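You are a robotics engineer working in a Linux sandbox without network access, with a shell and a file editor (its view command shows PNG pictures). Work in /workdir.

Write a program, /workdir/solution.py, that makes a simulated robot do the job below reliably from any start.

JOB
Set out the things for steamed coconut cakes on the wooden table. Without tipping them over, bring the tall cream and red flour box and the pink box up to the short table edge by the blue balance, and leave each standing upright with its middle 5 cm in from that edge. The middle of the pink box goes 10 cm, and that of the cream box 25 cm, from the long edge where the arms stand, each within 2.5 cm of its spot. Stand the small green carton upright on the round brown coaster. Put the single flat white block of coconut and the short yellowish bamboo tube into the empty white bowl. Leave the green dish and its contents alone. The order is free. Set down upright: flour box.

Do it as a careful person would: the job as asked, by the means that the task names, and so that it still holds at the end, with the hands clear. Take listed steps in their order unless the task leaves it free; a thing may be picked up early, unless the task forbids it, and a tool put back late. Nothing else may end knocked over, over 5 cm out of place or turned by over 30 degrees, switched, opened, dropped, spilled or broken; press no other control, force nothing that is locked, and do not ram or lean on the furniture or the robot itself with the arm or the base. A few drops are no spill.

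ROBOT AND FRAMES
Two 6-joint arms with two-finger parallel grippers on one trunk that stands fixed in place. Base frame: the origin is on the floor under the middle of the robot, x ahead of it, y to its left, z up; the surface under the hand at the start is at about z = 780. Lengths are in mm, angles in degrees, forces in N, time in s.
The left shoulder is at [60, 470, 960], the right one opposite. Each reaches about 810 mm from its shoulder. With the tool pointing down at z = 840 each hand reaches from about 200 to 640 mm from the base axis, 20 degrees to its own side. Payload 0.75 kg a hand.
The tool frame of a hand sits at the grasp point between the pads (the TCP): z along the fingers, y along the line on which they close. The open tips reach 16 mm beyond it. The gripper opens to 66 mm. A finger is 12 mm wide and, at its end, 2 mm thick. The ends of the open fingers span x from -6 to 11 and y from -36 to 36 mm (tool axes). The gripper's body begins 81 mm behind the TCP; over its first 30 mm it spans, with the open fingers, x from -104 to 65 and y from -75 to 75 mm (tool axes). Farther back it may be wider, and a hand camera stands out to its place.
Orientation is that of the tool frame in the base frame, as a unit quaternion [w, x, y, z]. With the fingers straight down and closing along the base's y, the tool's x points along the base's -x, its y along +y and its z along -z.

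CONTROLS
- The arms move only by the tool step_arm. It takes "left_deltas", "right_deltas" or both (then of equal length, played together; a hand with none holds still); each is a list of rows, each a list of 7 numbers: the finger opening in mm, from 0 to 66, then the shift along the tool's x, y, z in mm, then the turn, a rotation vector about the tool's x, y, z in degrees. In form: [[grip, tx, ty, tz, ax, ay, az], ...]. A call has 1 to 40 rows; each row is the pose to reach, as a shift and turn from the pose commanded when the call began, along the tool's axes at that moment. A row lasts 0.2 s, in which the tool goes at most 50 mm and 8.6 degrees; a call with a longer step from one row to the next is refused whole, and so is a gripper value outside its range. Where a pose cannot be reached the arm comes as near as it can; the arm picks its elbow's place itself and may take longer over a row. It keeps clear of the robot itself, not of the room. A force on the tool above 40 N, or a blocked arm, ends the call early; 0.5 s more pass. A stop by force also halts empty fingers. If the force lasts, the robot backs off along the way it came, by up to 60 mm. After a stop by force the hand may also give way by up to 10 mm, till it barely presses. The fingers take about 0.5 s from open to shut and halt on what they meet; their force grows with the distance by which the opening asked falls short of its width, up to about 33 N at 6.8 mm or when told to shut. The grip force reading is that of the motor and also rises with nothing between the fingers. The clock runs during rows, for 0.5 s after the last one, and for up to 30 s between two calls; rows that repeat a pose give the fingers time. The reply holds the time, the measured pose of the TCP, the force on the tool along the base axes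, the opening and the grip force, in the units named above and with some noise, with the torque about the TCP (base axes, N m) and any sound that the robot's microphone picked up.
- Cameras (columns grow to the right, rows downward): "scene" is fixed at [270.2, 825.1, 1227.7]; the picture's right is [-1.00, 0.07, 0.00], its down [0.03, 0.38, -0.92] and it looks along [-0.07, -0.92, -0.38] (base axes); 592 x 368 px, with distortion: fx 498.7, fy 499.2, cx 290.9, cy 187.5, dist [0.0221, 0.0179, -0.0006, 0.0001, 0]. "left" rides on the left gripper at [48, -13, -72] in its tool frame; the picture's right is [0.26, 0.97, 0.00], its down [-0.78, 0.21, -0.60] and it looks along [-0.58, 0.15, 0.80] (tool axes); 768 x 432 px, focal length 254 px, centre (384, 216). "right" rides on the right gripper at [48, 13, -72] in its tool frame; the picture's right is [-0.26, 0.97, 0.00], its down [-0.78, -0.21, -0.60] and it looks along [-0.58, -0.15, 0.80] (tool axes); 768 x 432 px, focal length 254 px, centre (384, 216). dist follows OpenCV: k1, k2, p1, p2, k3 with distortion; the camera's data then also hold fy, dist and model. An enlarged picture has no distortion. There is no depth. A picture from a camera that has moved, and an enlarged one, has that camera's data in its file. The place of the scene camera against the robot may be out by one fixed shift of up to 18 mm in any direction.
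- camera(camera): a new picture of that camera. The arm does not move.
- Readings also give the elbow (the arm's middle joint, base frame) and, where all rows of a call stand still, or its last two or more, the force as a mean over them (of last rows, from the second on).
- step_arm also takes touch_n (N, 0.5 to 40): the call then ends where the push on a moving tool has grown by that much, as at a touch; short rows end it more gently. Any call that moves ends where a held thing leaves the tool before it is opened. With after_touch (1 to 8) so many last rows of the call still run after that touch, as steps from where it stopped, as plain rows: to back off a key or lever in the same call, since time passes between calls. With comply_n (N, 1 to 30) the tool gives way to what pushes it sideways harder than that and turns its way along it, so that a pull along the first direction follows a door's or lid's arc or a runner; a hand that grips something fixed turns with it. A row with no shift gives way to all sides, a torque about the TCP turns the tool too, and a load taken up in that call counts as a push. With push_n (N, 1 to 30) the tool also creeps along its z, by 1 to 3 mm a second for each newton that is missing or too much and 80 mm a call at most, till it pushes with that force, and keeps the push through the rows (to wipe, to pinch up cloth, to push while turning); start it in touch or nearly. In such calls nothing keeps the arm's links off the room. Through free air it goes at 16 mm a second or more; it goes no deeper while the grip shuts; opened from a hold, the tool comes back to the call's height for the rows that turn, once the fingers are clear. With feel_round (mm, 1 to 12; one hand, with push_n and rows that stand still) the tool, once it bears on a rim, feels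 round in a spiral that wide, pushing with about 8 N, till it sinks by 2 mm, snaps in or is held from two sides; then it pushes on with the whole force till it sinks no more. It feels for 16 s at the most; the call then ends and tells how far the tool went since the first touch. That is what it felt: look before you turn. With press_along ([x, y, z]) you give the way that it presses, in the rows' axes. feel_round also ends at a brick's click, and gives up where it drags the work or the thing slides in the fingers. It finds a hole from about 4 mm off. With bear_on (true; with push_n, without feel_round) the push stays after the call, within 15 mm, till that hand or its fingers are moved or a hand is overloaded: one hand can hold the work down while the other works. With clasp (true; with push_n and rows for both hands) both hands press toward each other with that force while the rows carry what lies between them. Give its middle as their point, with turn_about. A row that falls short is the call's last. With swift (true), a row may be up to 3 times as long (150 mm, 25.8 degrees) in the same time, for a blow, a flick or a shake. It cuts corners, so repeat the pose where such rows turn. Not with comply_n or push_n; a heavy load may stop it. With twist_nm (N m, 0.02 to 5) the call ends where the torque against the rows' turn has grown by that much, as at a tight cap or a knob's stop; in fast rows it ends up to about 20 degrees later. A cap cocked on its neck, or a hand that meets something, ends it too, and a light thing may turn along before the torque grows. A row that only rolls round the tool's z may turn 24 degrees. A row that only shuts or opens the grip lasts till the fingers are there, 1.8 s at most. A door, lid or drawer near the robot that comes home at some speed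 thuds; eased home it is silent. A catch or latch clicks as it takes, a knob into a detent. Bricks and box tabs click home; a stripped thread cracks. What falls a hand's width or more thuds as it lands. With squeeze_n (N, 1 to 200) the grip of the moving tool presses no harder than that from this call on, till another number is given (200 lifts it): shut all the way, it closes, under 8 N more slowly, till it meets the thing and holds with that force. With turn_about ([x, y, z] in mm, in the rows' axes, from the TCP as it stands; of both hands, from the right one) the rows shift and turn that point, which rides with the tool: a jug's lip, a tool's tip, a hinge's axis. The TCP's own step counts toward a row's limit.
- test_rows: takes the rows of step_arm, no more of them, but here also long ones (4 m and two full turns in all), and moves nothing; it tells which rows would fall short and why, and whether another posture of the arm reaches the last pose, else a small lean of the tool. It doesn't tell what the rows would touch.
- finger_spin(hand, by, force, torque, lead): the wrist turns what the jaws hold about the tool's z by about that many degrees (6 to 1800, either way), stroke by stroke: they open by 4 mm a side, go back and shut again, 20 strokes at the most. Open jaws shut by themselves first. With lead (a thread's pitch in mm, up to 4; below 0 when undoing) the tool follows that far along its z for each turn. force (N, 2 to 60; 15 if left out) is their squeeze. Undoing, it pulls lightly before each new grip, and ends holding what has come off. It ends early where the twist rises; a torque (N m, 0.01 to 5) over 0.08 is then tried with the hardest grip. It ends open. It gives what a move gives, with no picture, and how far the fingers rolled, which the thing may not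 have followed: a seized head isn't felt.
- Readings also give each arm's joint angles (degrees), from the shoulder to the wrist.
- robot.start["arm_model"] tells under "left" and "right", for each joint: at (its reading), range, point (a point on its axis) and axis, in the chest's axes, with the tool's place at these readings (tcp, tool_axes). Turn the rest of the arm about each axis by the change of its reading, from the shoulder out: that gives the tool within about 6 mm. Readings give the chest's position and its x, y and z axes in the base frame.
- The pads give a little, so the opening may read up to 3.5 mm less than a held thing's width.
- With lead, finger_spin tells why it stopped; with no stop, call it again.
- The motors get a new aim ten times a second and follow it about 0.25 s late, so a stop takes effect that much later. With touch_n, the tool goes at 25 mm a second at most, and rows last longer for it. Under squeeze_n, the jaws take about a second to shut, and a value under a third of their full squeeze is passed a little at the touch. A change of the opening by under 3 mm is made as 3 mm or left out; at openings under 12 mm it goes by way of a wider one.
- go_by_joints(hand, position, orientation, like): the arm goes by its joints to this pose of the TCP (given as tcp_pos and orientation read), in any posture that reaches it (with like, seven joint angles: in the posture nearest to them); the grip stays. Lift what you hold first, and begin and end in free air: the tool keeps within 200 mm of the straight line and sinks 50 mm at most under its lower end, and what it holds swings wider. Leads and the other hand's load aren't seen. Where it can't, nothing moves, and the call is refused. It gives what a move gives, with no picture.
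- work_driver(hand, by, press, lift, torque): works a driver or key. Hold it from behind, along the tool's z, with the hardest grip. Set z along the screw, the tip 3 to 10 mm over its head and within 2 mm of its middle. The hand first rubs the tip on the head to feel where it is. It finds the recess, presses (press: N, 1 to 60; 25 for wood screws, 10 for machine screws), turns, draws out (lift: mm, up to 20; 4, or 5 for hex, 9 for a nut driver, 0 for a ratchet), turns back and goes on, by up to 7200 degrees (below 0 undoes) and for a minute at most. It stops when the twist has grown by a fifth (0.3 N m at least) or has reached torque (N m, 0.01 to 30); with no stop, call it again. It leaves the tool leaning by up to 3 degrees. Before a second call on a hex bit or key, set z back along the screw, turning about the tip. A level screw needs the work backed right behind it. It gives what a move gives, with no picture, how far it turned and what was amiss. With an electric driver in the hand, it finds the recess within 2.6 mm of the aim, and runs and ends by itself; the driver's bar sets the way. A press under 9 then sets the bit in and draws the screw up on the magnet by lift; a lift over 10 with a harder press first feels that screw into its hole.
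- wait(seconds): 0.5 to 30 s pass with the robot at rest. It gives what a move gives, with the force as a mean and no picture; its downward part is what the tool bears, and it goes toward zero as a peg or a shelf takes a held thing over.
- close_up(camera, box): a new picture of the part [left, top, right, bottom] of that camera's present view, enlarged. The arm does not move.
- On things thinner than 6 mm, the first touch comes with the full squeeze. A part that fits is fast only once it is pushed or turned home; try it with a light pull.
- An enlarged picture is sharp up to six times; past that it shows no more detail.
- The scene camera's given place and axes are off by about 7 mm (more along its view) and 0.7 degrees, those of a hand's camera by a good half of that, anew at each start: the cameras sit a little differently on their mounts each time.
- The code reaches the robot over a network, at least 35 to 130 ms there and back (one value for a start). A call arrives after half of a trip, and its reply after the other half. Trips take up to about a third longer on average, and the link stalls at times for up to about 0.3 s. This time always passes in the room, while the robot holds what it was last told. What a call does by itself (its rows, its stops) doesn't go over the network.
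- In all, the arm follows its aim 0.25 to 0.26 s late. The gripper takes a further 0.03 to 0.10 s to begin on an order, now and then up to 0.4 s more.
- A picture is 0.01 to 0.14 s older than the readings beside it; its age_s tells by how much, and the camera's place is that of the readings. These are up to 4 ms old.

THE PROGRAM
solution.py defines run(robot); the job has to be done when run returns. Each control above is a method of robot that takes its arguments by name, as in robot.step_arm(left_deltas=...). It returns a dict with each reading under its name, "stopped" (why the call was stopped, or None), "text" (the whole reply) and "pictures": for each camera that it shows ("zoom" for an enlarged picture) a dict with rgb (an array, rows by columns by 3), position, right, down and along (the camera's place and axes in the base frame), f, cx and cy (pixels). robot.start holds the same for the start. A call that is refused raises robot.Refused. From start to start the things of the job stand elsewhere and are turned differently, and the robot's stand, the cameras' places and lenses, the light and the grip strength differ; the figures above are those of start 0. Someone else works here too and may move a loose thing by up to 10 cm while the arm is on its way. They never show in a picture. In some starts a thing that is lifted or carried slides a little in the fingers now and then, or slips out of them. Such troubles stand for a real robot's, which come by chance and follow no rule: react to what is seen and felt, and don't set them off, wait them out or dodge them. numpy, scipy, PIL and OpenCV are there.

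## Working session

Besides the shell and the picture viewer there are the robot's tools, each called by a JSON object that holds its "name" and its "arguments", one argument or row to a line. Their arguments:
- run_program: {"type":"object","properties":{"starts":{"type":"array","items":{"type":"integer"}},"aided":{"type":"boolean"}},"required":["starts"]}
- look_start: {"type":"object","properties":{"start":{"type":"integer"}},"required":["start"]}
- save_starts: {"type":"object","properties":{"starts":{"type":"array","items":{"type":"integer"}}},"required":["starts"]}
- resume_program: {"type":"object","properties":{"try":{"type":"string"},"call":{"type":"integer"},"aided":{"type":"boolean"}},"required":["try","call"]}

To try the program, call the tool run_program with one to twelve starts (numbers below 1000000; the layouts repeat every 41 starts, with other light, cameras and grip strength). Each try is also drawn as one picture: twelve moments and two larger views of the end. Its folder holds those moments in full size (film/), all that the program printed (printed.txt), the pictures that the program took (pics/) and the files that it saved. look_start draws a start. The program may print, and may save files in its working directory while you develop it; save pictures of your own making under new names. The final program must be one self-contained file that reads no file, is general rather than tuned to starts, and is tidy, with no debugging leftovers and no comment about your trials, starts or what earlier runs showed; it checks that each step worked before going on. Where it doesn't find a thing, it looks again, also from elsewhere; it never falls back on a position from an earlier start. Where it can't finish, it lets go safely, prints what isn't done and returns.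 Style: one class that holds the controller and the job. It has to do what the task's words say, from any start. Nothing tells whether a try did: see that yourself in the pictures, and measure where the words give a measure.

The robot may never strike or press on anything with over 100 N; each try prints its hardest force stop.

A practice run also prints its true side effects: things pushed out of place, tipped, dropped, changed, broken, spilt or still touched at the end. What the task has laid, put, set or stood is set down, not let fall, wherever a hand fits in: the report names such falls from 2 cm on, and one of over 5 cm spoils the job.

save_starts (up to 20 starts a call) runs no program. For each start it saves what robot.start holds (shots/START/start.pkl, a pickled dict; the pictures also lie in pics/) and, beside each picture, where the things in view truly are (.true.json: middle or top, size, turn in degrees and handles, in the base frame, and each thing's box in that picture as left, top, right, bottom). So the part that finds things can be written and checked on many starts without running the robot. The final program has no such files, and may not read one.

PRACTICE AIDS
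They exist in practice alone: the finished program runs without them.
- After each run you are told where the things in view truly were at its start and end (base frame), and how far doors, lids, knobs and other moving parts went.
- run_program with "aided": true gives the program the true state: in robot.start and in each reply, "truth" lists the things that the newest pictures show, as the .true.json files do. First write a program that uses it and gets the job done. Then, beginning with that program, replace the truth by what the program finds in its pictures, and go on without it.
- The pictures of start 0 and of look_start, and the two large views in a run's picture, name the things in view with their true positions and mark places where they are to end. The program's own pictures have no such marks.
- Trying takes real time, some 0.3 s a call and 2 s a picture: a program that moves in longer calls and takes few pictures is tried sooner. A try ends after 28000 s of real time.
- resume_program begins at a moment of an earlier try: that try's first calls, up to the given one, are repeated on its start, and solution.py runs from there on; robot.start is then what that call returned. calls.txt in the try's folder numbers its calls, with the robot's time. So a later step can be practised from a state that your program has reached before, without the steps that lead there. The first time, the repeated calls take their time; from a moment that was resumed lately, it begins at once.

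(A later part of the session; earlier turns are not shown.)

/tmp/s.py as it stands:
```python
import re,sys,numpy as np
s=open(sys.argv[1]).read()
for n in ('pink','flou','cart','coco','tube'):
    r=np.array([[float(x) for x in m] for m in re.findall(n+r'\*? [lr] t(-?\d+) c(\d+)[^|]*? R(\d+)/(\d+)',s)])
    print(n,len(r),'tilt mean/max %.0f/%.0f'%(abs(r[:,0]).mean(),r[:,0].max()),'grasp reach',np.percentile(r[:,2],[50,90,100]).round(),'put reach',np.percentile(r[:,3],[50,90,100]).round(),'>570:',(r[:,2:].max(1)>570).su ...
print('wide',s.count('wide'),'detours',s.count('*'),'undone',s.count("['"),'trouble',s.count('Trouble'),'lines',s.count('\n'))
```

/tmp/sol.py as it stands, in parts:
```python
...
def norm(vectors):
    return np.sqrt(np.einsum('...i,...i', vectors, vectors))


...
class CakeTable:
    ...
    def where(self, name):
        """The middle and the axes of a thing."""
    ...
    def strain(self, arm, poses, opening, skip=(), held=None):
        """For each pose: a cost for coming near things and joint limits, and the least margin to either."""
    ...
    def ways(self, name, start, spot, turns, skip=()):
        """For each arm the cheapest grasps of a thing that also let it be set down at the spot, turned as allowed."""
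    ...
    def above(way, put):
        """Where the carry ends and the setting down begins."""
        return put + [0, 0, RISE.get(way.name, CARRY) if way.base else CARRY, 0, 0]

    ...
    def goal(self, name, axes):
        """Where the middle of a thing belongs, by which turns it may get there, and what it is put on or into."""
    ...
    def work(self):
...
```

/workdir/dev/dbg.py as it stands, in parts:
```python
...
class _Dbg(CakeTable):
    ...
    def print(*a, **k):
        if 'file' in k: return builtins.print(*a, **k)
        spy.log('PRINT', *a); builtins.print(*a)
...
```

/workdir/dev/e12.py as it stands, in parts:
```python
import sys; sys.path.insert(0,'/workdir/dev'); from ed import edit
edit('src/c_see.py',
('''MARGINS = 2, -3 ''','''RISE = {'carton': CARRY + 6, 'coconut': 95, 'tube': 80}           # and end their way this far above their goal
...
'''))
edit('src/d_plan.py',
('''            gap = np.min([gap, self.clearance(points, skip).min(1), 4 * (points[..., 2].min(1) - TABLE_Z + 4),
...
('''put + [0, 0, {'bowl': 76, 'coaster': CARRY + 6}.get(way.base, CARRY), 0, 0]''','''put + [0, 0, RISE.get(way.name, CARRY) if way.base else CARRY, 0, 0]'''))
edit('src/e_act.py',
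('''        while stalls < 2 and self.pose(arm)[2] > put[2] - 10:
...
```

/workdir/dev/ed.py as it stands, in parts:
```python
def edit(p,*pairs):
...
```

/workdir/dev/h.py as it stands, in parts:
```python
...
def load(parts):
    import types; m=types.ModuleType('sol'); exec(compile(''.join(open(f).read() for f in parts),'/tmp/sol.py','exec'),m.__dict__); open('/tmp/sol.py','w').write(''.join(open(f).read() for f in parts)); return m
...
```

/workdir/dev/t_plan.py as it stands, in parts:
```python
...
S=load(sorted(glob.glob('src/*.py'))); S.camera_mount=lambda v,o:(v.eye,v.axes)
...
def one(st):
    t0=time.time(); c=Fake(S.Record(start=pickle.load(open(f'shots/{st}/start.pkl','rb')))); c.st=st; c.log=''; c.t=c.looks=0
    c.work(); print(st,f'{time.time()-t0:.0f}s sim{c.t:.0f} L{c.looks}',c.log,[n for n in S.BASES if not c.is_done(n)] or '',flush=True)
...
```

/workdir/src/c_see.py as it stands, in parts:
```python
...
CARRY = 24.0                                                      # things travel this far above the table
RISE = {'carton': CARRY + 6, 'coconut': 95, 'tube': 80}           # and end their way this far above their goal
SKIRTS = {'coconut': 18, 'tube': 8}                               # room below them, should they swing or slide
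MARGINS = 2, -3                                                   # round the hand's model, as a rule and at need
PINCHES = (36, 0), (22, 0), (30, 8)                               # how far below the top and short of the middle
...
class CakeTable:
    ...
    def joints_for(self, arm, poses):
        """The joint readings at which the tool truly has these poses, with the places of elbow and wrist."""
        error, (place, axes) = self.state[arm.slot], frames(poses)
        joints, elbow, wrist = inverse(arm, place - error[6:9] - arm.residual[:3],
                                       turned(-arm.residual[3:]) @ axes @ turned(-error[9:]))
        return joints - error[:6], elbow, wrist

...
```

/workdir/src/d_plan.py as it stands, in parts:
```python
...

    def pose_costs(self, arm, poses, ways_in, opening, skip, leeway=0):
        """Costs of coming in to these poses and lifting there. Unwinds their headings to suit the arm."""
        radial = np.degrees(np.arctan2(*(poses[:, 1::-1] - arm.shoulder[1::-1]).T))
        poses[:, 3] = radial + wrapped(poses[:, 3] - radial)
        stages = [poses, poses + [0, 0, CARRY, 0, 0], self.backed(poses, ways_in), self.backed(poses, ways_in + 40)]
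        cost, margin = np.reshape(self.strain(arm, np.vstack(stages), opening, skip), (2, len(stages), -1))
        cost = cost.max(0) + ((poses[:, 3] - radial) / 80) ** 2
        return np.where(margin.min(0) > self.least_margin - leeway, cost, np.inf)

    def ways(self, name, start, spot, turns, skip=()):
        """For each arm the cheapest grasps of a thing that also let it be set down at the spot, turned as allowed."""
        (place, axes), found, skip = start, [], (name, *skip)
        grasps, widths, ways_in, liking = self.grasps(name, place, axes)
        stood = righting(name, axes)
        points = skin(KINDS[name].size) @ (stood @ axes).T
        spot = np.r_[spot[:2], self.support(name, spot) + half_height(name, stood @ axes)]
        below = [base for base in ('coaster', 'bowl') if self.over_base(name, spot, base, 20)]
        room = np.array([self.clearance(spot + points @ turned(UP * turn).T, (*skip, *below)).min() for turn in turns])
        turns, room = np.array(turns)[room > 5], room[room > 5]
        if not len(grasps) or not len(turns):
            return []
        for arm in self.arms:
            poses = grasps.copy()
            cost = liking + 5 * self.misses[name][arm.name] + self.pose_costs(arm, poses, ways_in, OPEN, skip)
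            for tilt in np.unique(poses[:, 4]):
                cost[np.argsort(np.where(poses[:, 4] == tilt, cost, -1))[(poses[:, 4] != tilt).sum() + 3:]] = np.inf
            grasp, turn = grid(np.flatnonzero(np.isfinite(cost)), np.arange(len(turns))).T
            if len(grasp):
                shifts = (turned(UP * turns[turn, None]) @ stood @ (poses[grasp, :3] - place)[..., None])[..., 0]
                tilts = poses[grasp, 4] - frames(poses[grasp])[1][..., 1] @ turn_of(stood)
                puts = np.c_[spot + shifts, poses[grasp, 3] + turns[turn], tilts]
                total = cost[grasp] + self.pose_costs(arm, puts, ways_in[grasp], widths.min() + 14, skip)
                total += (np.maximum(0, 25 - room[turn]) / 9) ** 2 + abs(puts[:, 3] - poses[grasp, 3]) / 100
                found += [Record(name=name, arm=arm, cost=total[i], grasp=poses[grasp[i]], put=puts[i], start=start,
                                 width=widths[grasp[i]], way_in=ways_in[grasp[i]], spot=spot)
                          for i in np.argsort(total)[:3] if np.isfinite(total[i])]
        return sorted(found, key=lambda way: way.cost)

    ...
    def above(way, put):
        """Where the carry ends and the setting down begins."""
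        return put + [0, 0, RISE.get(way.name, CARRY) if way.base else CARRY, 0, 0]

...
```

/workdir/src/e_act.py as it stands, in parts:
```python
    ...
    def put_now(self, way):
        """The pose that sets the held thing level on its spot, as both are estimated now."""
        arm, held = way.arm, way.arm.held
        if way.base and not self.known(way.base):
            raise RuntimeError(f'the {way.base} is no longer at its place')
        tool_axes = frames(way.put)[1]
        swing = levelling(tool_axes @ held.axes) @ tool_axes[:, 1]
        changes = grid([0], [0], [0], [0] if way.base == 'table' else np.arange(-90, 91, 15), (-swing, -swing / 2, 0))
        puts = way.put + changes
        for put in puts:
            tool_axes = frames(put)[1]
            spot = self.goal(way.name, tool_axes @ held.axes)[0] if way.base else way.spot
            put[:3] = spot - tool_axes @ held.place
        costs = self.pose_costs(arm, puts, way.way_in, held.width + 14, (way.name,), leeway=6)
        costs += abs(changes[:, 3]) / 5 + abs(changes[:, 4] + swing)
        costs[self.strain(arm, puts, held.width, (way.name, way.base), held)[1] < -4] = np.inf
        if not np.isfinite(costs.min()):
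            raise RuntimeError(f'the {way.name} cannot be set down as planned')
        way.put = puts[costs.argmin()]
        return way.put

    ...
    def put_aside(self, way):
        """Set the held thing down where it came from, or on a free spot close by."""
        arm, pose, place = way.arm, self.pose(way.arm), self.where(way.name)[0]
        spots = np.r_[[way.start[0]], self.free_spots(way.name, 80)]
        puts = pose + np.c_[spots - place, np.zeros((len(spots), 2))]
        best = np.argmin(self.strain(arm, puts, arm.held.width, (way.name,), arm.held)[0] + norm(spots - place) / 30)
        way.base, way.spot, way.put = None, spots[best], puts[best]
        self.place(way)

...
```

```bash
cd /workdir && python3 - <<'E'
import sys; sys.path.insert(0,'/workdir/dev'); from ed import edit
edit('src/d_plan.py',
 ("    def pose_costs(self, arm, poses, ways_in, opening, skip, leeway=0):",
  "    def pose_costs(self, arm, poses, ways_in, opening, skip, rise=CARRY, leeway=0):"),
 ("stages = [poses, poses + [0, 0, CARRY, 0, 0], self.backed", "stages = [poses, poses + [0, 0, rise, 0, 0], self.backed"),
 ("        cost = cost.max(0) + ((poses[:, 3] - radial) / 80) ** 2\n",
  "        stretch = np.maximum(0, norm(self.joints_for(arm, stages[1])[2] - arm.shoulder) - EASY_REACH)\n"
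  "        cost = cost.max(0) + ((poses[:, 3] - radial) / 80) ** 2 + (stretch / 18) ** 2\n"),
 ("        if not len(grasps) or not len(turns):\n",
  "        rise = RISE[name] if below else CARRY\n        if not len(grasps) or not len(turns):\n"),
 ("widths.min() + 14, skip)\n", "widths.min() + 14, skip, rise)\n"),
 ("way_in=ways_in[grasp[i]], spot=spot)", "way_in=ways_in[grasp[i]], spot=spot, rise=rise)"),
 ("return put + [0, 0, RISE.get(way.name, CARRY) if way.base else CARRY, 0, 0]", "return put + [0, 0, way.rise, 0, 0]"))
edit('src/e_act.py',
 ("held.width + 14, (way.name,), leeway=6)", "held.width + 14, (way.name,), way.rise, leeway=6)"),
 ("way.base, way.spot, way.put = None, spots[best], puts[best]", "way.base, way.spot, way.put, way.rise = None, spots[best], puts[best], CARRY"))
edit('src/c_see.py',
 ("MARGINS = 2, -3 ", "EASY_REACH = 545                                                  # beyond this the wrist is held less well\nMARGINS = 2, -3 "))
E
grep -n -B1 -A2 'EASY_REACH =' src/c_see.py; timeout 570 python3 dev/t_plan.py > /tmp/plan1.txt 2>&1; python3 /tmp/s.py /tmp/plan1.txt; grep -E 'R[0-9]+/5[89]|R5[89]|\*|Trouble|\[' /tmp/plan1.txt | cut -c1-220
```

```text
19-SKIRTS = {'coconut': 18, 'tube': 8}                               # room below them, should they swing or slide
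20:EASY_REACH = 545                                                  # beyond this the wrist is held less well
21-MARGINS = 2, -3                                                   # round the hand's model, as a rule and at need
22-PINCHES = (36, 0), (22, 0), (30, 8)                               # how far below the top and short of the middle
pink 41 tilt mean/max 7/30 grasp reach [352. 440. 533.] put reach [291. 346. 367.] >570: 0 tight: 0
flou 43 tilt mean/max 7/40 grasp reach [506. 540. 555.] put reach [442. 486. 489.] >570: 0 tight: 0
cart 41 tilt mean/max 31/55 grasp reach [551. 569. 577.] put reach [395. 496. 538.] >570: 4 tight: 0
coco 41 tilt mean/max 10/20 grasp reach [388. 553. 584.] put reach [547. 568. 595.] >570: 6 tight: 9
tube 41 tilt mean/max 13/30 grasp reach [452. 529. 553.] put reach [543. 551. 556.] >570: 0 tight: 0
wide 13 detours 1 undone 0 trouble 0 lines 41
2 18s sim100 L38  | pink r t0 c0 R322/346 | flou r t5 c4 h43 R529/480 | cart r t5 c17 wide h48 R574/390 | coco r t15 c16 R581/549 | tube r t20 c6 R424/543 
26 24s sim91 L32  | pink r t15 c4 R226/251 | flou r t0 c4 R418/442 | cart r t-10 c3 h40 R468/376 | coco r t5 c40 m5 R584/525 | tube r t5 c5 R529/538 
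33 14s sim107 L39  | pink r t0 c1 R312/332 | flou r t0 c4 h42 R534/487 | cart r t20 c6 h47 R565/424 | coco l t20 c45 m-2 R534/595 | tube r t25 c7 R355/556 
34 27s sim149 L59  | pink r t10 c1 R251/276 | flou r t0 c4 h38 R483/452 | coco l t15 c17 R405/542 | tube l t15 c6 R452/546 | flou* r t0 c6 h35 R452/370 | cart r t40 c26 wide h44 R450/469 | flou r t0 c6 R370/452 
```

```bash
cd /workdir && for f in 0 1; do echo plan$f; grep -E ' m-?[0-9]' /tmp/plan$f.txt | sed -E 's/^([0-9]+) .*(coco[^|]*)\|.*/\1 \2/' | sort -n | tr '\n' ';'; echo; done; cat > /tmp/d.py <<'E'
import sys; sys.path.insert(0,'dev')
from t_plan import *
class F(Fake):
    def choose(self,p):
        w=super().choose(p)
        if w and w.name=='coconut':
            print('margin level',self.least_margin,w.arm.name,w.grasp.round(),w.put.round(),w.width,round(w.cost))
            st=self.where('coconut')
            for x in self.ways('coconut',st,*self.goal('coconut',st[1])[:2]):
                ps=np.array([x.grasp,x.put,self.above(x,x.put)])
                print('   ',x.arm.name,x.grasp.round(),x.put.round(),x.width,round(x.cost),self.strain(x.arm,ps,x.width+14,('coconut',))[1].round(),S.norm(self.joints_for(x.arm,ps)[2]-x.arm.shoulder).round())
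        return w
    def put_now(self,w):
        p=super().put_now(w)
        if w.name=='coconut': self.lastput=p.round()
        return p
for st in map(int,sys.argv[1:]):
    c=F(S.Record(start=pickle.load(open(f'shots/{st}/start.pkl','rb')))); c.st=st; c.log=''; c.t=c.looks=0; c.work(); print(st,c.lastput)
E
python3 /tmp/d.py 33 26
```

```text
plan0
1 coco r t-10 c20 m5 R525/548 ;8 coco r t15 c21 m4 R570/457 ;20 coco r t10 c21 m5 R571/539 ;26 coco r t5 c35 m5 R584/525 ;31 coco l t15 c21 m4 R437/549 ;33 coco l t20 c27 m2 R539/603 ;
plan1
1 coco r t-10 c20 m5 R525/548 ;5 coco l t-25 c24 m6 R541/560 ;8 coco r t15 c23 m4 R570/457 ;11 coco l t20 c17 m6 R388/568 ;14 coco l t20 c17 m6 R485/573 ;20 coco r t15 c23 m4 R553/522 ;26 coco r t5 c40 m5 R584/525 ;31 coco l t15 c22 m4 R437/549 ;33 coco l t20 c45 m-2 R534/595 ;
margin level 2 left [507. 108. 800. -86.  20.] [484. -18. 815. -56.  20.] 60.0 45
    left [507. 108. 800. -86.  20.] [484. -18. 815. -56.  20.] 60.0 40 [20. -2.  3.] [532. 580. 595.]
    left [507. 108. 800. -86.  20.] [482. -20. 815. -41.  20.] 60.0 41 [20. -2.  2.] [532. 581. 595.]
    left [508. 100. 800.  94. -25.] [489. -24. 815. 109. -25.] 60.0 48 [ 3. -1.  4.] [526. 578. 591.]
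33 [484. -18. 815. -56.  20.]
margin level 2 right [434.  -4. 800.  55.   5.] [ 464. -142.  815.   55.    5.] 60.0 40
    right [434.  -4. 800.  55.   5.] [ 464. -142.  815.   55.    5.] 60.0 35 [ 1.  5. 35.] [582. 507. 525.]
    right [434.  -4. 800.  55.   5.] [ 464. -142.  815.   55.    5.] 60.0 35 [ 1.  5. 35.] [582. 507. 525.]
    right [434.  -4. 800.  55.   5.] [ 463. -141.  815.   40.    5.] 60.0 35 [ 1.  5. 35.] [582. 506. 525.]
26 [ 464. -142.  815.   55.    5.]
```

```bash
cd /workdir && md5sum solution.py /tmp/solution_v25.py && diff -ru src_old src; cat mk.sh; wc -l src/*.py solution.py
```

```text
d581b1dc29cdeeaa35d7fd875e0164f4  solution.py
d581b1dc29cdeeaa35d7fd875e0164f4  /tmp/solution_v25.py
diff -ru src_old/c_see.py src/c_see.py
--- src_old/c_see.py	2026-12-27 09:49:20.456351735 +0000
+++ src/c_see.py	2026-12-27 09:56:20.612582663 +0000
@@ -17,6 +17,7 @@
 CARRY = 24.0                                                      # things travel this far above the table
 RISE = {'carton': CARRY + 6, 'coconut': 95, 'tube': 80}           # and end their way this far above their goal
 SKIRTS = {'coconut': 18, 'tube': 8}                               # room below them, should they swing or slide
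+EASY_REACH = 545                                                  # beyond this the wrist is held less well
 MARGINS = 2, -3                                                   # round the hand's model, as a rule and at need
 PINCHES = (36, 0), (22, 0), (30, 8)                               # how far below the top and short of the middle
 BOX_SPOTS = {'pink box': (100, 50), 'flour box': (250, 50)}       # from the table's corner
diff -ru src_old/d_plan.py src/d_plan.py
--- src_old/d_plan.py	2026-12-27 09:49:20.456231484 +0000
+++ src/d_plan.py	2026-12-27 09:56:20.611349643 +0000
@@ -108,13 +108,14 @@
         rows = rows[(box_distance(balls, (0, 0, 0), size) - HAND_BALLS[:, 3]).min(1) > 6]
         return rows[:, :5], rows[:, 5], rows[:, 6], rows[:, 7]
 
-    def pose_costs(self, arm, poses, ways_in, opening, skip, leeway=0):
+    def pose_costs(self, arm, poses, ways_in, opening, skip, rise=CARRY, leeway=0):
         """Costs of coming in to these poses and lifting there. Unwinds their headings to suit the arm."""
         radial = np.degrees(np.arctan2(*(poses[:, 1::-1] - arm.shoulder[1::-1]).T))
         poses[:, 3] = radial + wrapped(poses[:, 3] - radial)
-        stages = [poses, poses + [0, 0, CARRY, 0, 0], self.backed(poses, ways_in), self.backed(poses, ways_in + 40)]
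+        stages = [poses, poses + [0, 0, rise, 0, 0], self.backed(poses, ways_in), self.backed(poses, ways_in + 40)]
         cost, margin = np.reshape(self.strain(arm, np.vstack(stages), opening, skip), (2, len(stages), -1))
-        cost = cost.max(0) + ((poses[:, 3] - radial) / 80) ** 2
+        stretch = np.maximum(0, norm(self.joints_for(arm, stages[1])[2] - arm.shoulder) - EASY_REACH)
+        cost = cost.max(0) + ((poses[:, 3] - radial) / 80) ** 2 + (stretch / 18) ** 2
         return np.where(margin.min(0) > self.least_margin - leeway, cost, np.inf)
 
     def ways(self, name, start, spot, turns, skip=()):
@@ -127,6 +128,7 @@
         below = [base for base in ('coaster', 'bowl') if self.over_base(name, spot, base, 20)]
         room = np.array([self.clearance(spot + points @ turned(UP * turn).T, (*skip, *below)).min() for turn in turns])
         turns, room = np.array(turns)[room > 5], room[room > 5]
+        rise = RISE[name] if below else CARRY
         if not len(grasps) or not len(turns):
             return []
         for arm in self.arms:
@@ -139,10 +141,10 @@
                 shifts = (turned(UP * turns[turn, None]) @ stood @ (poses[grasp, :3] - place)[..., None])[..., 0]
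                 tilts = poses[grasp, 4] - frames(poses[grasp])[1][..., 1] @ turn_of(stood)
                 puts = np.c_[spot + shifts, poses[grasp, 3] + turns[turn], tilts]
-                total = cost[grasp] + self.pose_costs(arm, puts, ways_in[grasp], widths.min() + 14, skip)
+                total = cost[grasp] + self.pose_costs(arm, puts, ways_in[grasp], widths.min() + 14, skip, rise)
                 total += (np.maximum(0, 25 - room[turn]) / 9) ** 2 + abs(puts[:, 3] - poses[grasp, 3]) / 100
                 found += [Record(name=name, arm=arm, cost=total[i], grasp=poses[grasp[i]], put=puts[i], start=start,
-                                 width=widths[grasp[i]], way_in=ways_in[grasp[i]], spot=spot)
+                                 width=widths[grasp[i]], way_in=ways_in[grasp[i]], spot=spot, rise=rise)
                           for i in np.argsort(total)[:3] if np.isfinite(total[i])]
         return sorted(found, key=lambda way: way.cost)
 
@@ -160,7 +162,7 @@
     @staticmethod
     def above(way, put):
         """Where the carry ends and the setting down begins."""
-        return put + [0, 0, RISE.get(way.name, CARRY) if way.base else CARRY, 0, 0]
+        return put + [0, 0, way.rise, 0, 0]
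 
     def plan(self, name, spot, turns, base=None):
         """The best way to bring a thing to a spot, with a clear route, or None."""
diff -ru src_old/e_act.py src/e_act.py
--- src_old/e_act.py	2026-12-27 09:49:20.456330745 +0000
+++ src/e_act.py	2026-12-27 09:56:20.612061383 +0000
@@ -160,7 +160,7 @@
             tool_axes = frames(put)[1]
             spot = self.goal(way.name, tool_axes @ held.axes)[0] if way.base else way.spot
             put[:3] = spot - tool_axes @ held.place
-        costs = self.pose_costs(arm, puts, way.way_in, held.width + 14, (way.name,), leeway=6)
+        costs = self.pose_costs(arm, puts, way.way_in, held.width + 14, (way.name,), way.rise, leeway=6)
         costs += abs(changes[:, 3]) / 5 + abs(changes[:, 4] + swing)
         costs[self.strain(arm, puts, held.width, (way.name, way.base), held)[1] < -4] = np.inf
         if not np.isfinite(costs.min()):
@@ -232,7 +232,7 @@
         spots = np.r_[[way.start[0]], self.free_spots(way.name, 80)]
         puts = pose + np.c_[spots - place, np.zeros((len(spots), 2))]
         best = np.argmin(self.strain(arm, puts, arm.held.width, (way.name,), arm.held)[0] + norm(spots - place) / 30)
-        way.base, way.spot, way.put = None, spots[best], puts[best]
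+        way.base, way.spot, way.put, way.rise = None, spots[best], puts[best], CARRY
         self.place(way)
 
     def straight_down(self, arm):
cd /workdir; cat src/*.py > solution.py; [ "$1" = clean ] || cat dev/dbg.py >> solution.py; python3 -c "import ast;ast.parse(open('/workdir/solution.py').read())"
    87 src/a_base.py
   323 src/b_shapes.py
   400 src/c_see.py
   256 src/d_plan.py
   356 src/e_act.py
  1419 solution.py
  2841 total
```

```bash
cd /workdir && cat src/a_base.py src/d_plan.py
```

```text
"""Sets out the things for steamed coconut cakes.

The hand cameras fit the outlines of known shapes to picture edges. One filter holds the places
of the things together with the errors of the arms. Lengths are in mm and angles in degrees.
A hand pose is (x, y, z, heading, tilt): the fingers always close along a level line.
"""
import itertools
from types import SimpleNamespace as Record

import cv2
import numpy as np
from scipy.spatial import ConvexHull
from scipy.spatial.transform import Rotation

TABLE_Z = 780.0
OPEN = 66.0
UP = np.array([0.0, 0.0, 1.0])
DOWNWARD = np.diag([-1.0, 1.0, -1.0])


# ---------------------------------------------------------------- geometry

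def turned(vector):
    return Rotation.from_rotvec(vector, degrees=True).as_matrix()


def turn_of(axes):
    return Rotation.from_matrix(axes).as_rotvec(degrees=True)


def levelling(axes):
    """The small turn that brings the steepest of these axes upright."""
    k = abs(axes[2]).argmax()
    return np.degrees(np.cross(axes[:, k] * np.sign(axes[2, k]), UP))


def wrapped(angle, period=360):
    return (angle + period / 2) % period - period / 2


def norm(vectors):
    return np.sqrt(np.einsum('...i,...i', vectors, vectors))


def grid(*ranges):
    return np.stack(np.meshgrid(*ranges, indexing='ij'), -1).reshape(-1, len(ranges))


def frames(poses):
    """Tool places and axes of hand poses."""
    axes = Rotation.from_euler('ZY', poses[..., 3:] * [1, -1], degrees=True).as_matrix()
    return poses[..., :3], axes @ DOWNWARD


def pose_of(place, axes):
    heading = np.arctan2(-axes[0, 1], axes[1, 1])
    ahead = axes[0, 2] * np.cos(heading) + axes[1, 2] * np.sin(heading)
    return np.r_[place, np.degrees([heading, np.arctan2(ahead, -axes[2, 2])])]


def forward(arm, joints):
    """Tool place and axes for the angles of waist, shoulder, elbow, forearm, wrist and tool."""
    upper = Rotation.from_euler('ZY', joints[..., :2], degrees=True).as_matrix()
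    fore = upper @ turned(joints[..., 2:3] * [0, 1, 0])
    tool = fore @ Rotation.from_euler('ZYZ', joints[..., 3:], degrees=True).as_matrix()
    return arm.shoulder + sum(l * a[..., 2] for l, a in zip(arm.links, (upper, fore, tool))), tool


def inverse(arm, place, axes):
    """Elbow-up joint angles for tool frames, with the places of elbow and wrist."""
    first, second, third = arm.links
    along, across = axes[..., 2], axes[..., 1]
    wrist = place - third * along
    x, y, z = np.moveaxis(wrist - arm.shoulder, -1, 0)
    waist = np.arctan2(y, x)
    cosine = (x * x + y * y + z * z - first ** 2 - second ** 2) / (2 * first * second)
    bend = np.arccos(np.clip(cosine, -1, 1))
    lean = np.arctan2(np.hypot(x, y), z) - np.arctan2(second * np.sin(bend), first + second * np.cos(bend))
    upper, fore = (np.stack([np.sin(a) * np.cos(waist), np.sin(a) * np.sin(waist), np.cos(a)], -1)
                   for a in (lean, lean + bend))
    side = np.stack([-np.sin(waist), np.cos(waist), 0 * waist], -1)
    hinge = np.cross(fore, along)
    roll = np.arctan2((side * along).sum(-1), (np.cross(side, fore) * along).sum(-1))
    pitch = np.arctan2(norm(hinge), (fore * along).sum(-1))
    twist = np.arctan2((np.cross(hinge, across) * along).sum(-1), (hinge * across).sum(-1))
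    joints = np.degrees(np.stack([waist, lean, bend, roll, pitch, twist], -1))
    return joints, arm.shoulder + first * upper, wrist

    # ------------------------------------------------------------ planning

    def clearance(self, points, skip=()):
        """Distance from points to the robot's base and to all things but the table's top."""
        points = points.astype(np.float32)
        low, high = points.reshape(-1, 3).min(0) - 60, points.reshape(-1, 3).max(0) + 60
        distance = box_distance(points, *ROBOT_ROOM)
        for name in self.things.keys() - set(skip):
            place, axes = self.where(name)
            sunk = name == 'coconut' and self.things[name].in_bowl
            if name in FIXED or not sunk and norm(place - place.clip(low, high)) < norm(KINDS[name].size) / 2:
                local = ((points - place) @ axes).astype(np.float32)
                parts = [box_distance(local, *part) for part in KINDS[name].room if name != 'bowl']
                distance = np.min([distance] + (parts or [bowl_distance(local)]), 0)
        return distance

    def strain(self, arm, poses, opening, skip=(), held=None):
        """For each pose: a cost for coming near things and joint limits, and the least margin to either."""
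        joints, elbow, wrist = self.joints_for(arm, poses)
        _, lean, bend, roll, pitch, twist = joints.T
        reach = norm(wrist - arm.shoulder)
        limit = np.min([(600 - reach) / 2, (reach - 190) / 2, 79 - lean, 160 - bend, 130 - abs(roll), 125 - pitch,
                        pitch - 9, 168 - abs(twist), (poses[:, 1] * np.sign(arm.shoulder[1]) + 240) / 2], 0)
        fingers = [(FINGER_BALLS + [0, opening / 2, 0, 0]) * [1, side, 1, 1] for side in (-1, 1)]
        balls = np.vstack(fingers + [HAND_BALLS])
        place, axes = frames(poses)
        forearm = wrist[:, None] + (elbow - wrist)[:, None] * [[0.25], [0.5], [0.75]]
        points = np.concatenate([place[:, None] + balls[:, :3] @ axes.transpose(0, 2, 1), forearm], 1)
        above = points[..., 2] - TABLE_Z + 25 * (np.arange(points.shape[1]) < 2 * len(FINGER_BALLS))
        gap = (np.minimum(self.clearance(points, skip), above) - np.r_[balls[:, 3], 40, 40, 40]).min(1)
        if held:
            points = place[:, None] + held.points @ axes.transpose(0, 2, 1)
            inward = (points.mean(1) - self.where('table')[0])[:, :2].min(1)
            reaching = np.concatenate([points, points - UP * SKIRTS[held.name]], 1) if held.name in SKIRTS else points
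            gap = np.min([gap, self.clearance(reaching, skip).min(1), 4 * (points[..., 2].min(1) - TABLE_Z + 4),
                          2 * inward - 15], 0)
        margin = np.minimum(gap, limit)
        cost = (np.maximum(0, 28 - gap) / 9) ** 2 + (np.maximum(0, 16 - limit) / 7) ** 2
        return cost + 4 * np.maximum(0, 5 - margin), margin

    def route(self, arm, start, goal, held=None):
        """The cost and the corners of a clear way, found by evolution. A held thing stays as low as it can."""
        skip, opening = ((held.name,), held.width) if held else ((), OPEN)
        lowest = min(start[2], goal[2])

        def along(paths, count):
            share = ((np.arange(count) + 0.5) / count)[:, None]
            return paths[:, :-1, None] + np.diff(paths, axis=1)[:, :, None] * share

        def costs(paths, count):
            poses = along(paths, count)
            strain = self.strain(arm, poses.reshape(-1, 5), opening, skip, held)
            cost, margin = np.reshape(strain, (2, *poses.shape[:-1]))
            cost = 1 + cost + (np.minimum(poses[..., 2] - lowest, 50) / 20 if held else 0)
            lengths = norm(np.diff(paths, axis=1) * [1, 1, 1, 1.5, 2]) + 5
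            return (cost.mean(2) * lengths).sum(1) + 60 * np.maximum(0, needed - margin.min((1, 2))), margin.min((1, 2))

        needed = min(6, self.strain(arm, np.array([start, goal]), opening, skip, held)[1].min() - 1.5)
        straight = np.array([[start, goal]])
        cost, margin = costs(straight, 30)
        if cost[0] < 1.25 * (norm((goal - start) * [1, 1, 1, 1.5, 2]) + 5):
            return cost[0], straight[0]
        shares = np.c_[np.zeros(300), np.sort(self.random.beta(0.6, 0.6, (300, 3))), np.ones(300)]
        paths = start + shares[..., None] * (goal - start)
        paths[:100, 1:4, 2] = self.random.uniform(lowest, max(start[2], goal[2], 1000) + 130, (100, 1))
        paths[100:200, 1:4, 2] = lowest
        kept, kept_cost = paths[:0], np.zeros(0)
        for size in 110 * 0.82 ** np.arange(14):
            noise = self.random.normal(size=(len(paths), 4, 5)) * [1, 1, 0.3, 0.25, 0.1 * (not held)]
            noise *= size * self.random.random((len(paths), 4, 1)) ** 2
            paths[:, 1:4] += noise[:, :3] + noise[:, 3:]
            paths[:, 1:4, 2] = np.maximum(paths[:, 1:4, 2], lowest)
            kept, kept_cost = np.r_[kept, paths], np.r_[kept_cost, costs(paths, 8)[0]]
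            best = np.argsort(kept_cost)[:10]
            kept, kept_cost = kept[best], kept_cost[best]
            paths = np.repeat(kept, 7, 0)
        kept = np.r_[kept, [np.linspace(start, goal, 5)]]
        cost, margin = costs(kept, 30)
        best = np.argmin(cost + 1e5 * (margin < needed))
        return (cost[best] if margin[best] >= needed else np.inf), kept[best]

    @staticmethod
    def backed(poses, distance):
        """These poses, drawn back along the fingers."""
        place, axes = frames(poses)
        return np.concatenate([place - axes[..., 2] * np.asarray(distance)[..., None], poses[..., 3:]], -1)

    @staticmethod
    def grasps(name, place, axes):
        """Poses that pinch a thing above its middle, with its width, the way in from its top, and a cost."""
        size, half = KINDS[name].size, half_height(name, axes)
        if looks_round(name, axes):
            sides = [(heading, size[0]) for heading in range(0, 360, 15)]
        else:
            sides = [(np.degrees(np.arctan2(axes[1, k], axes[0, k])) + way, size[k])
                     for k in range(3) for way in (-90, 90) if abs(axes[2, k]) < 0.3 and size[k] < 61]
        rows = []
        for (heading, width), tilt, (depth, short) in itertools.product(sides, range(-40, 56, 5), PINCHES):
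            depth = min(depth, 0.6 * half) if half > 25 else 2 * half - 12.5
            point = place + turned(UP * heading) @ (-short * np.sign(tilt), 0, half - depth)
            rows.append((*point, heading, tilt, width, (depth + 17) / np.cos(np.radians(tilt)),
                         (tilt / 25) ** 2 + (max(0, width - 45) / 5) ** 2 + (36 - depth) / 10 + 0.7 * short))
        rows = np.array(rows).reshape(-1, 8)
        rows[:, :5] = CakeTable.backed(rows[:, :5], 8)
        tool, tool_axes = frames(rows[:, :5])
        balls = (tool[:, None] + HAND_BALLS[:, :3] @ tool_axes.transpose(0, 2, 1) - place) @ axes
        rows = rows[(box_distance(balls, (0, 0, 0), size) - HAND_BALLS[:, 3]).min(1) > 6]
        return rows[:, :5], rows[:, 5], rows[:, 6], rows[:, 7]

    def pose_costs(self, arm, poses, ways_in, opening, skip, rise=CARRY, leeway=0):
        """Costs of coming in to these poses and lifting there. Unwinds their headings to suit the arm."""
        radial = np.degrees(np.arctan2(*(poses[:, 1::-1] - arm.shoulder[1::-1]).T))
        poses[:, 3] = radial + wrapped(poses[:, 3] - radial)
        stages = [poses, poses + [0, 0, rise, 0, 0], self.backed(poses, ways_in), self.backed(poses, ways_in + 40)]
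        cost, margin = np.reshape(self.strain(arm, np.vstack(stages), opening, skip), (2, len(stages), -1))
        stretch = np.maximum(0, norm(self.joints_for(arm, stages[1])[2] - arm.shoulder) - EASY_REACH)
        cost = cost.max(0) + ((poses[:, 3] - radial) / 80) ** 2 + (stretch / 18) ** 2
        return np.where(margin.min(0) > self.least_margin - leeway, cost, np.inf)

    def ways(self, name, start, spot, turns, skip=()):
        """For each arm the cheapest grasps of a thing that also let it be set down at the spot, turned as allowed."""
        (place, axes), found, skip = start, [], (name, *skip)
        grasps, widths, ways_in, liking = self.grasps(name, place, axes)
        stood = righting(name, axes)
        points = skin(KINDS[name].size) @ (stood @ axes).T
        spot = np.r_[spot[:2], self.support(name, spot) + half_height(name, stood @ axes)]
        below = [base for base in ('coaster', 'bowl') if self.over_base(name, spot, base, 20)]
        room = np.array([self.clearance(spot + points @ turned(UP * turn).T, (*skip, *below)).min() for turn in turns])
        turns, room = np.array(turns)[room > 5], room[room > 5]
        rise = RISE[name] if below else CARRY
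        if not len(grasps) or not len(turns):
            return []
        for arm in self.arms:
            poses = grasps.copy()
            cost = liking + 5 * self.misses[name][arm.name] + self.pose_costs(arm, poses, ways_in, OPEN, skip)
            for tilt in np.unique(poses[:, 4]):
                cost[np.argsort(np.where(poses[:, 4] == tilt, cost, -1))[(poses[:, 4] != tilt).sum() + 3:]] = np.inf
            grasp, turn = grid(np.flatnonzero(np.isfinite(cost)), np.arange(len(turns))).T
            if len(grasp):
                shifts = (turned(UP * turns[turn, None]) @ stood @ (poses[grasp, :3] - place)[..., None])[..., 0]
                tilts = poses[grasp, 4] - frames(poses[grasp])[1][..., 1] @ turn_of(stood)
                puts = np.c_[spot + shifts, poses[grasp, 3] + turns[turn], tilts]
                total = cost[grasp] + self.pose_costs(arm, puts, ways_in[grasp], widths.min() + 14, skip, rise)
                total += (np.maximum(0, 25 - room[turn]) / 9) ** 2 + abs(puts[:, 3] - poses[grasp, 3]) / 100
                found += [Record(name=name, arm=arm, cost=total[i], grasp=poses[grasp[i]], put=puts[i], start=start,
                                 width=widths[grasp[i]], way_in=ways_in[grasp[i]], spot=spot, rise=rise)
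                          for i in np.argsort(total)[:3] if np.isfinite(total[i])]
        return sorted(found, key=lambda way: way.cost)

    @staticmethod
    def hold(grip, place, axes):
        """A held thing in tool axes."""
        points = place + skin(KINDS[grip.name].size) @ axes.T
        return Record(name=grip.name, width=grip.width, place=place, axes=axes, points=points)

    @staticmethod
    def in_hand(pose, place, axes):
        tool, tool_axes = frames(pose)
        return (place - tool) @ tool_axes, tool_axes.T @ axes

    @staticmethod
    def above(way, put):
        """Where the carry ends and the setting down begins."""
        return put + [0, 0, way.rise, 0, 0]

    def plan(self, name, spot, turns, base=None):
        """The best way to bring a thing to a spot, with a clear route, or None."""
        best = None
        for way in self.ways(name, self.where(name), spot, turns):
            if best and way.cost > best.cost - 3:
                break
            way.base = base
            way.cost += self.route(way.arm, way.grasp + [0, 0, CARRY, 0, 0], self.above(way, way.put),
                                   self.hold(way, *self.in_hand(way.grasp, *way.start)))[0] / 200
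            if way.cost < (best.cost if best else np.inf):
                best = way
        return best

    def goal(self, name, axes):
        """Where the middle of a thing belongs, by which turns it may get there, and what it is put on or into."""
        spot, turns, axes = self.where(BASES[name])[0], np.arange(-180, 180, 15), righting(name, axes) @ axes
        if name in BOX_SPOTS:
            spot[:2] += BOX_SPOTS[name]
            turns = np.array([0, 180]) - np.degrees(np.arctan2(axes[1, 0], axes[0, 0]))
        spot[2] = self.support(name, spot) + half_height(name, axes)
        return spot, turns, BASES[name]

    def free_spots(self, name, count):
        """Random spots on the table, nearest first, where a thing is out of the way of all others and of the goals."""
        place, axes = self.where(name)
        radius = norm((abs(axes) @ KINDS[name].size)[:2]) / 2
        spots = self.where('table')[0] + self.random.uniform((radius, radius, 0), (400, 750, 0), (1500, 3))
        free = self.clearance(spots[:, None] + np.outer((3, 30, 60), UP), (name,)).min(1) > radius + 20
        if 'bowl' in self.things:
            free &= norm((spots - self.where('bowl')[0])[:, :2]) > radius + 100
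        for box in BOX_SPOTS:
            free &= box_distance(spots, self.where('table')[0] + [*BOX_SPOTS[box], 0], KINDS[box].size) > radius + 20
        spots = spots[free][:count]
        spots[:, 2] = TABLE_Z + half_height(name, axes)
        return spots[np.argsort(norm(spots - place))]

    def plan_detour(self, name, pending, blocked):
        """A way to set a thing down elsewhere first: clear of those that it blocks, and where it can be taken anew."""
        start, options = self.where(name), []
        spots = [spot for spot in self.free_spots(name, 150)
                 if all(norm((spot - self.where(other)[0])[:2]) > 200 for other in blocked)]
        for spot in spots[:60:2]:
            turn = 0 if name in BOX_SPOTS else self.random.uniform(-90, 90)
            axes = turned(UP * turn) @ righting(name, start[1]) @ start[1]
            first = self.ways(name, start, spot, [turn, turn + 180])
            second = first and self.ways(name, (spot, axes), *self.goal(name, axes)[:2], skip=pending)
            if second:
                options.append((first[0].cost + second[0].cost + norm(spot - start[0]) / 100, spot, turn))
        for _, spot, turn in sorted(options, key=lambda option: option[0])[:4]:
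            way = self.plan(name, spot, [turn, turn + 180])
            if way:
                self.detours[name] += 1
                return way
        return None

    def direct_move(self, pending):
        """The first easy move to a goal, or the cheapest one. What has been set aside waits for the rest."""
        best = None
        for name in sorted(pending, key=self.detours.get):
            if best and (best.cost < 22 or self.detours[name] > self.detours[best.name]):
                break
            if name != 'tube' or 'coconut' not in pending:
                way = self.plan(name, *self.goal(name, self.where(name)[1]))
                if way and (not best or way.cost < best.cost):
                    best = way
        return best

    def roundabout_move(self, pending):
        """A detour for a thing that cannot go straight to its goal or that keeps another from it."""
        def possible(name, skip):
            start = self.where(name)
            return self.ways(name, start, *self.goal(name, start[1])[:2], skip=skip)

        stuck = [name for name in pending if not possible(name, ())]
        for name in BASES:
            if name in self.settled() and self.known(BASES[name]) and self.detours[name] < 3:
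                blocked = [other for other in stuck if other != name and possible(other, (name,))]
                if blocked or name in stuck and not possible(name, pending):
                    way = self.plan_detour(name, pending, blocked)
                    if way:
                        return way
        return None

    def choose(self, pending):
        """The next move: straight to a goal where that can be, else by way of a free spot."""
        for self.least_margin in MARGINS:
            way = self.direct_move(pending) or self.roundabout_move(pending)
            if way:
                return way
        return None
```

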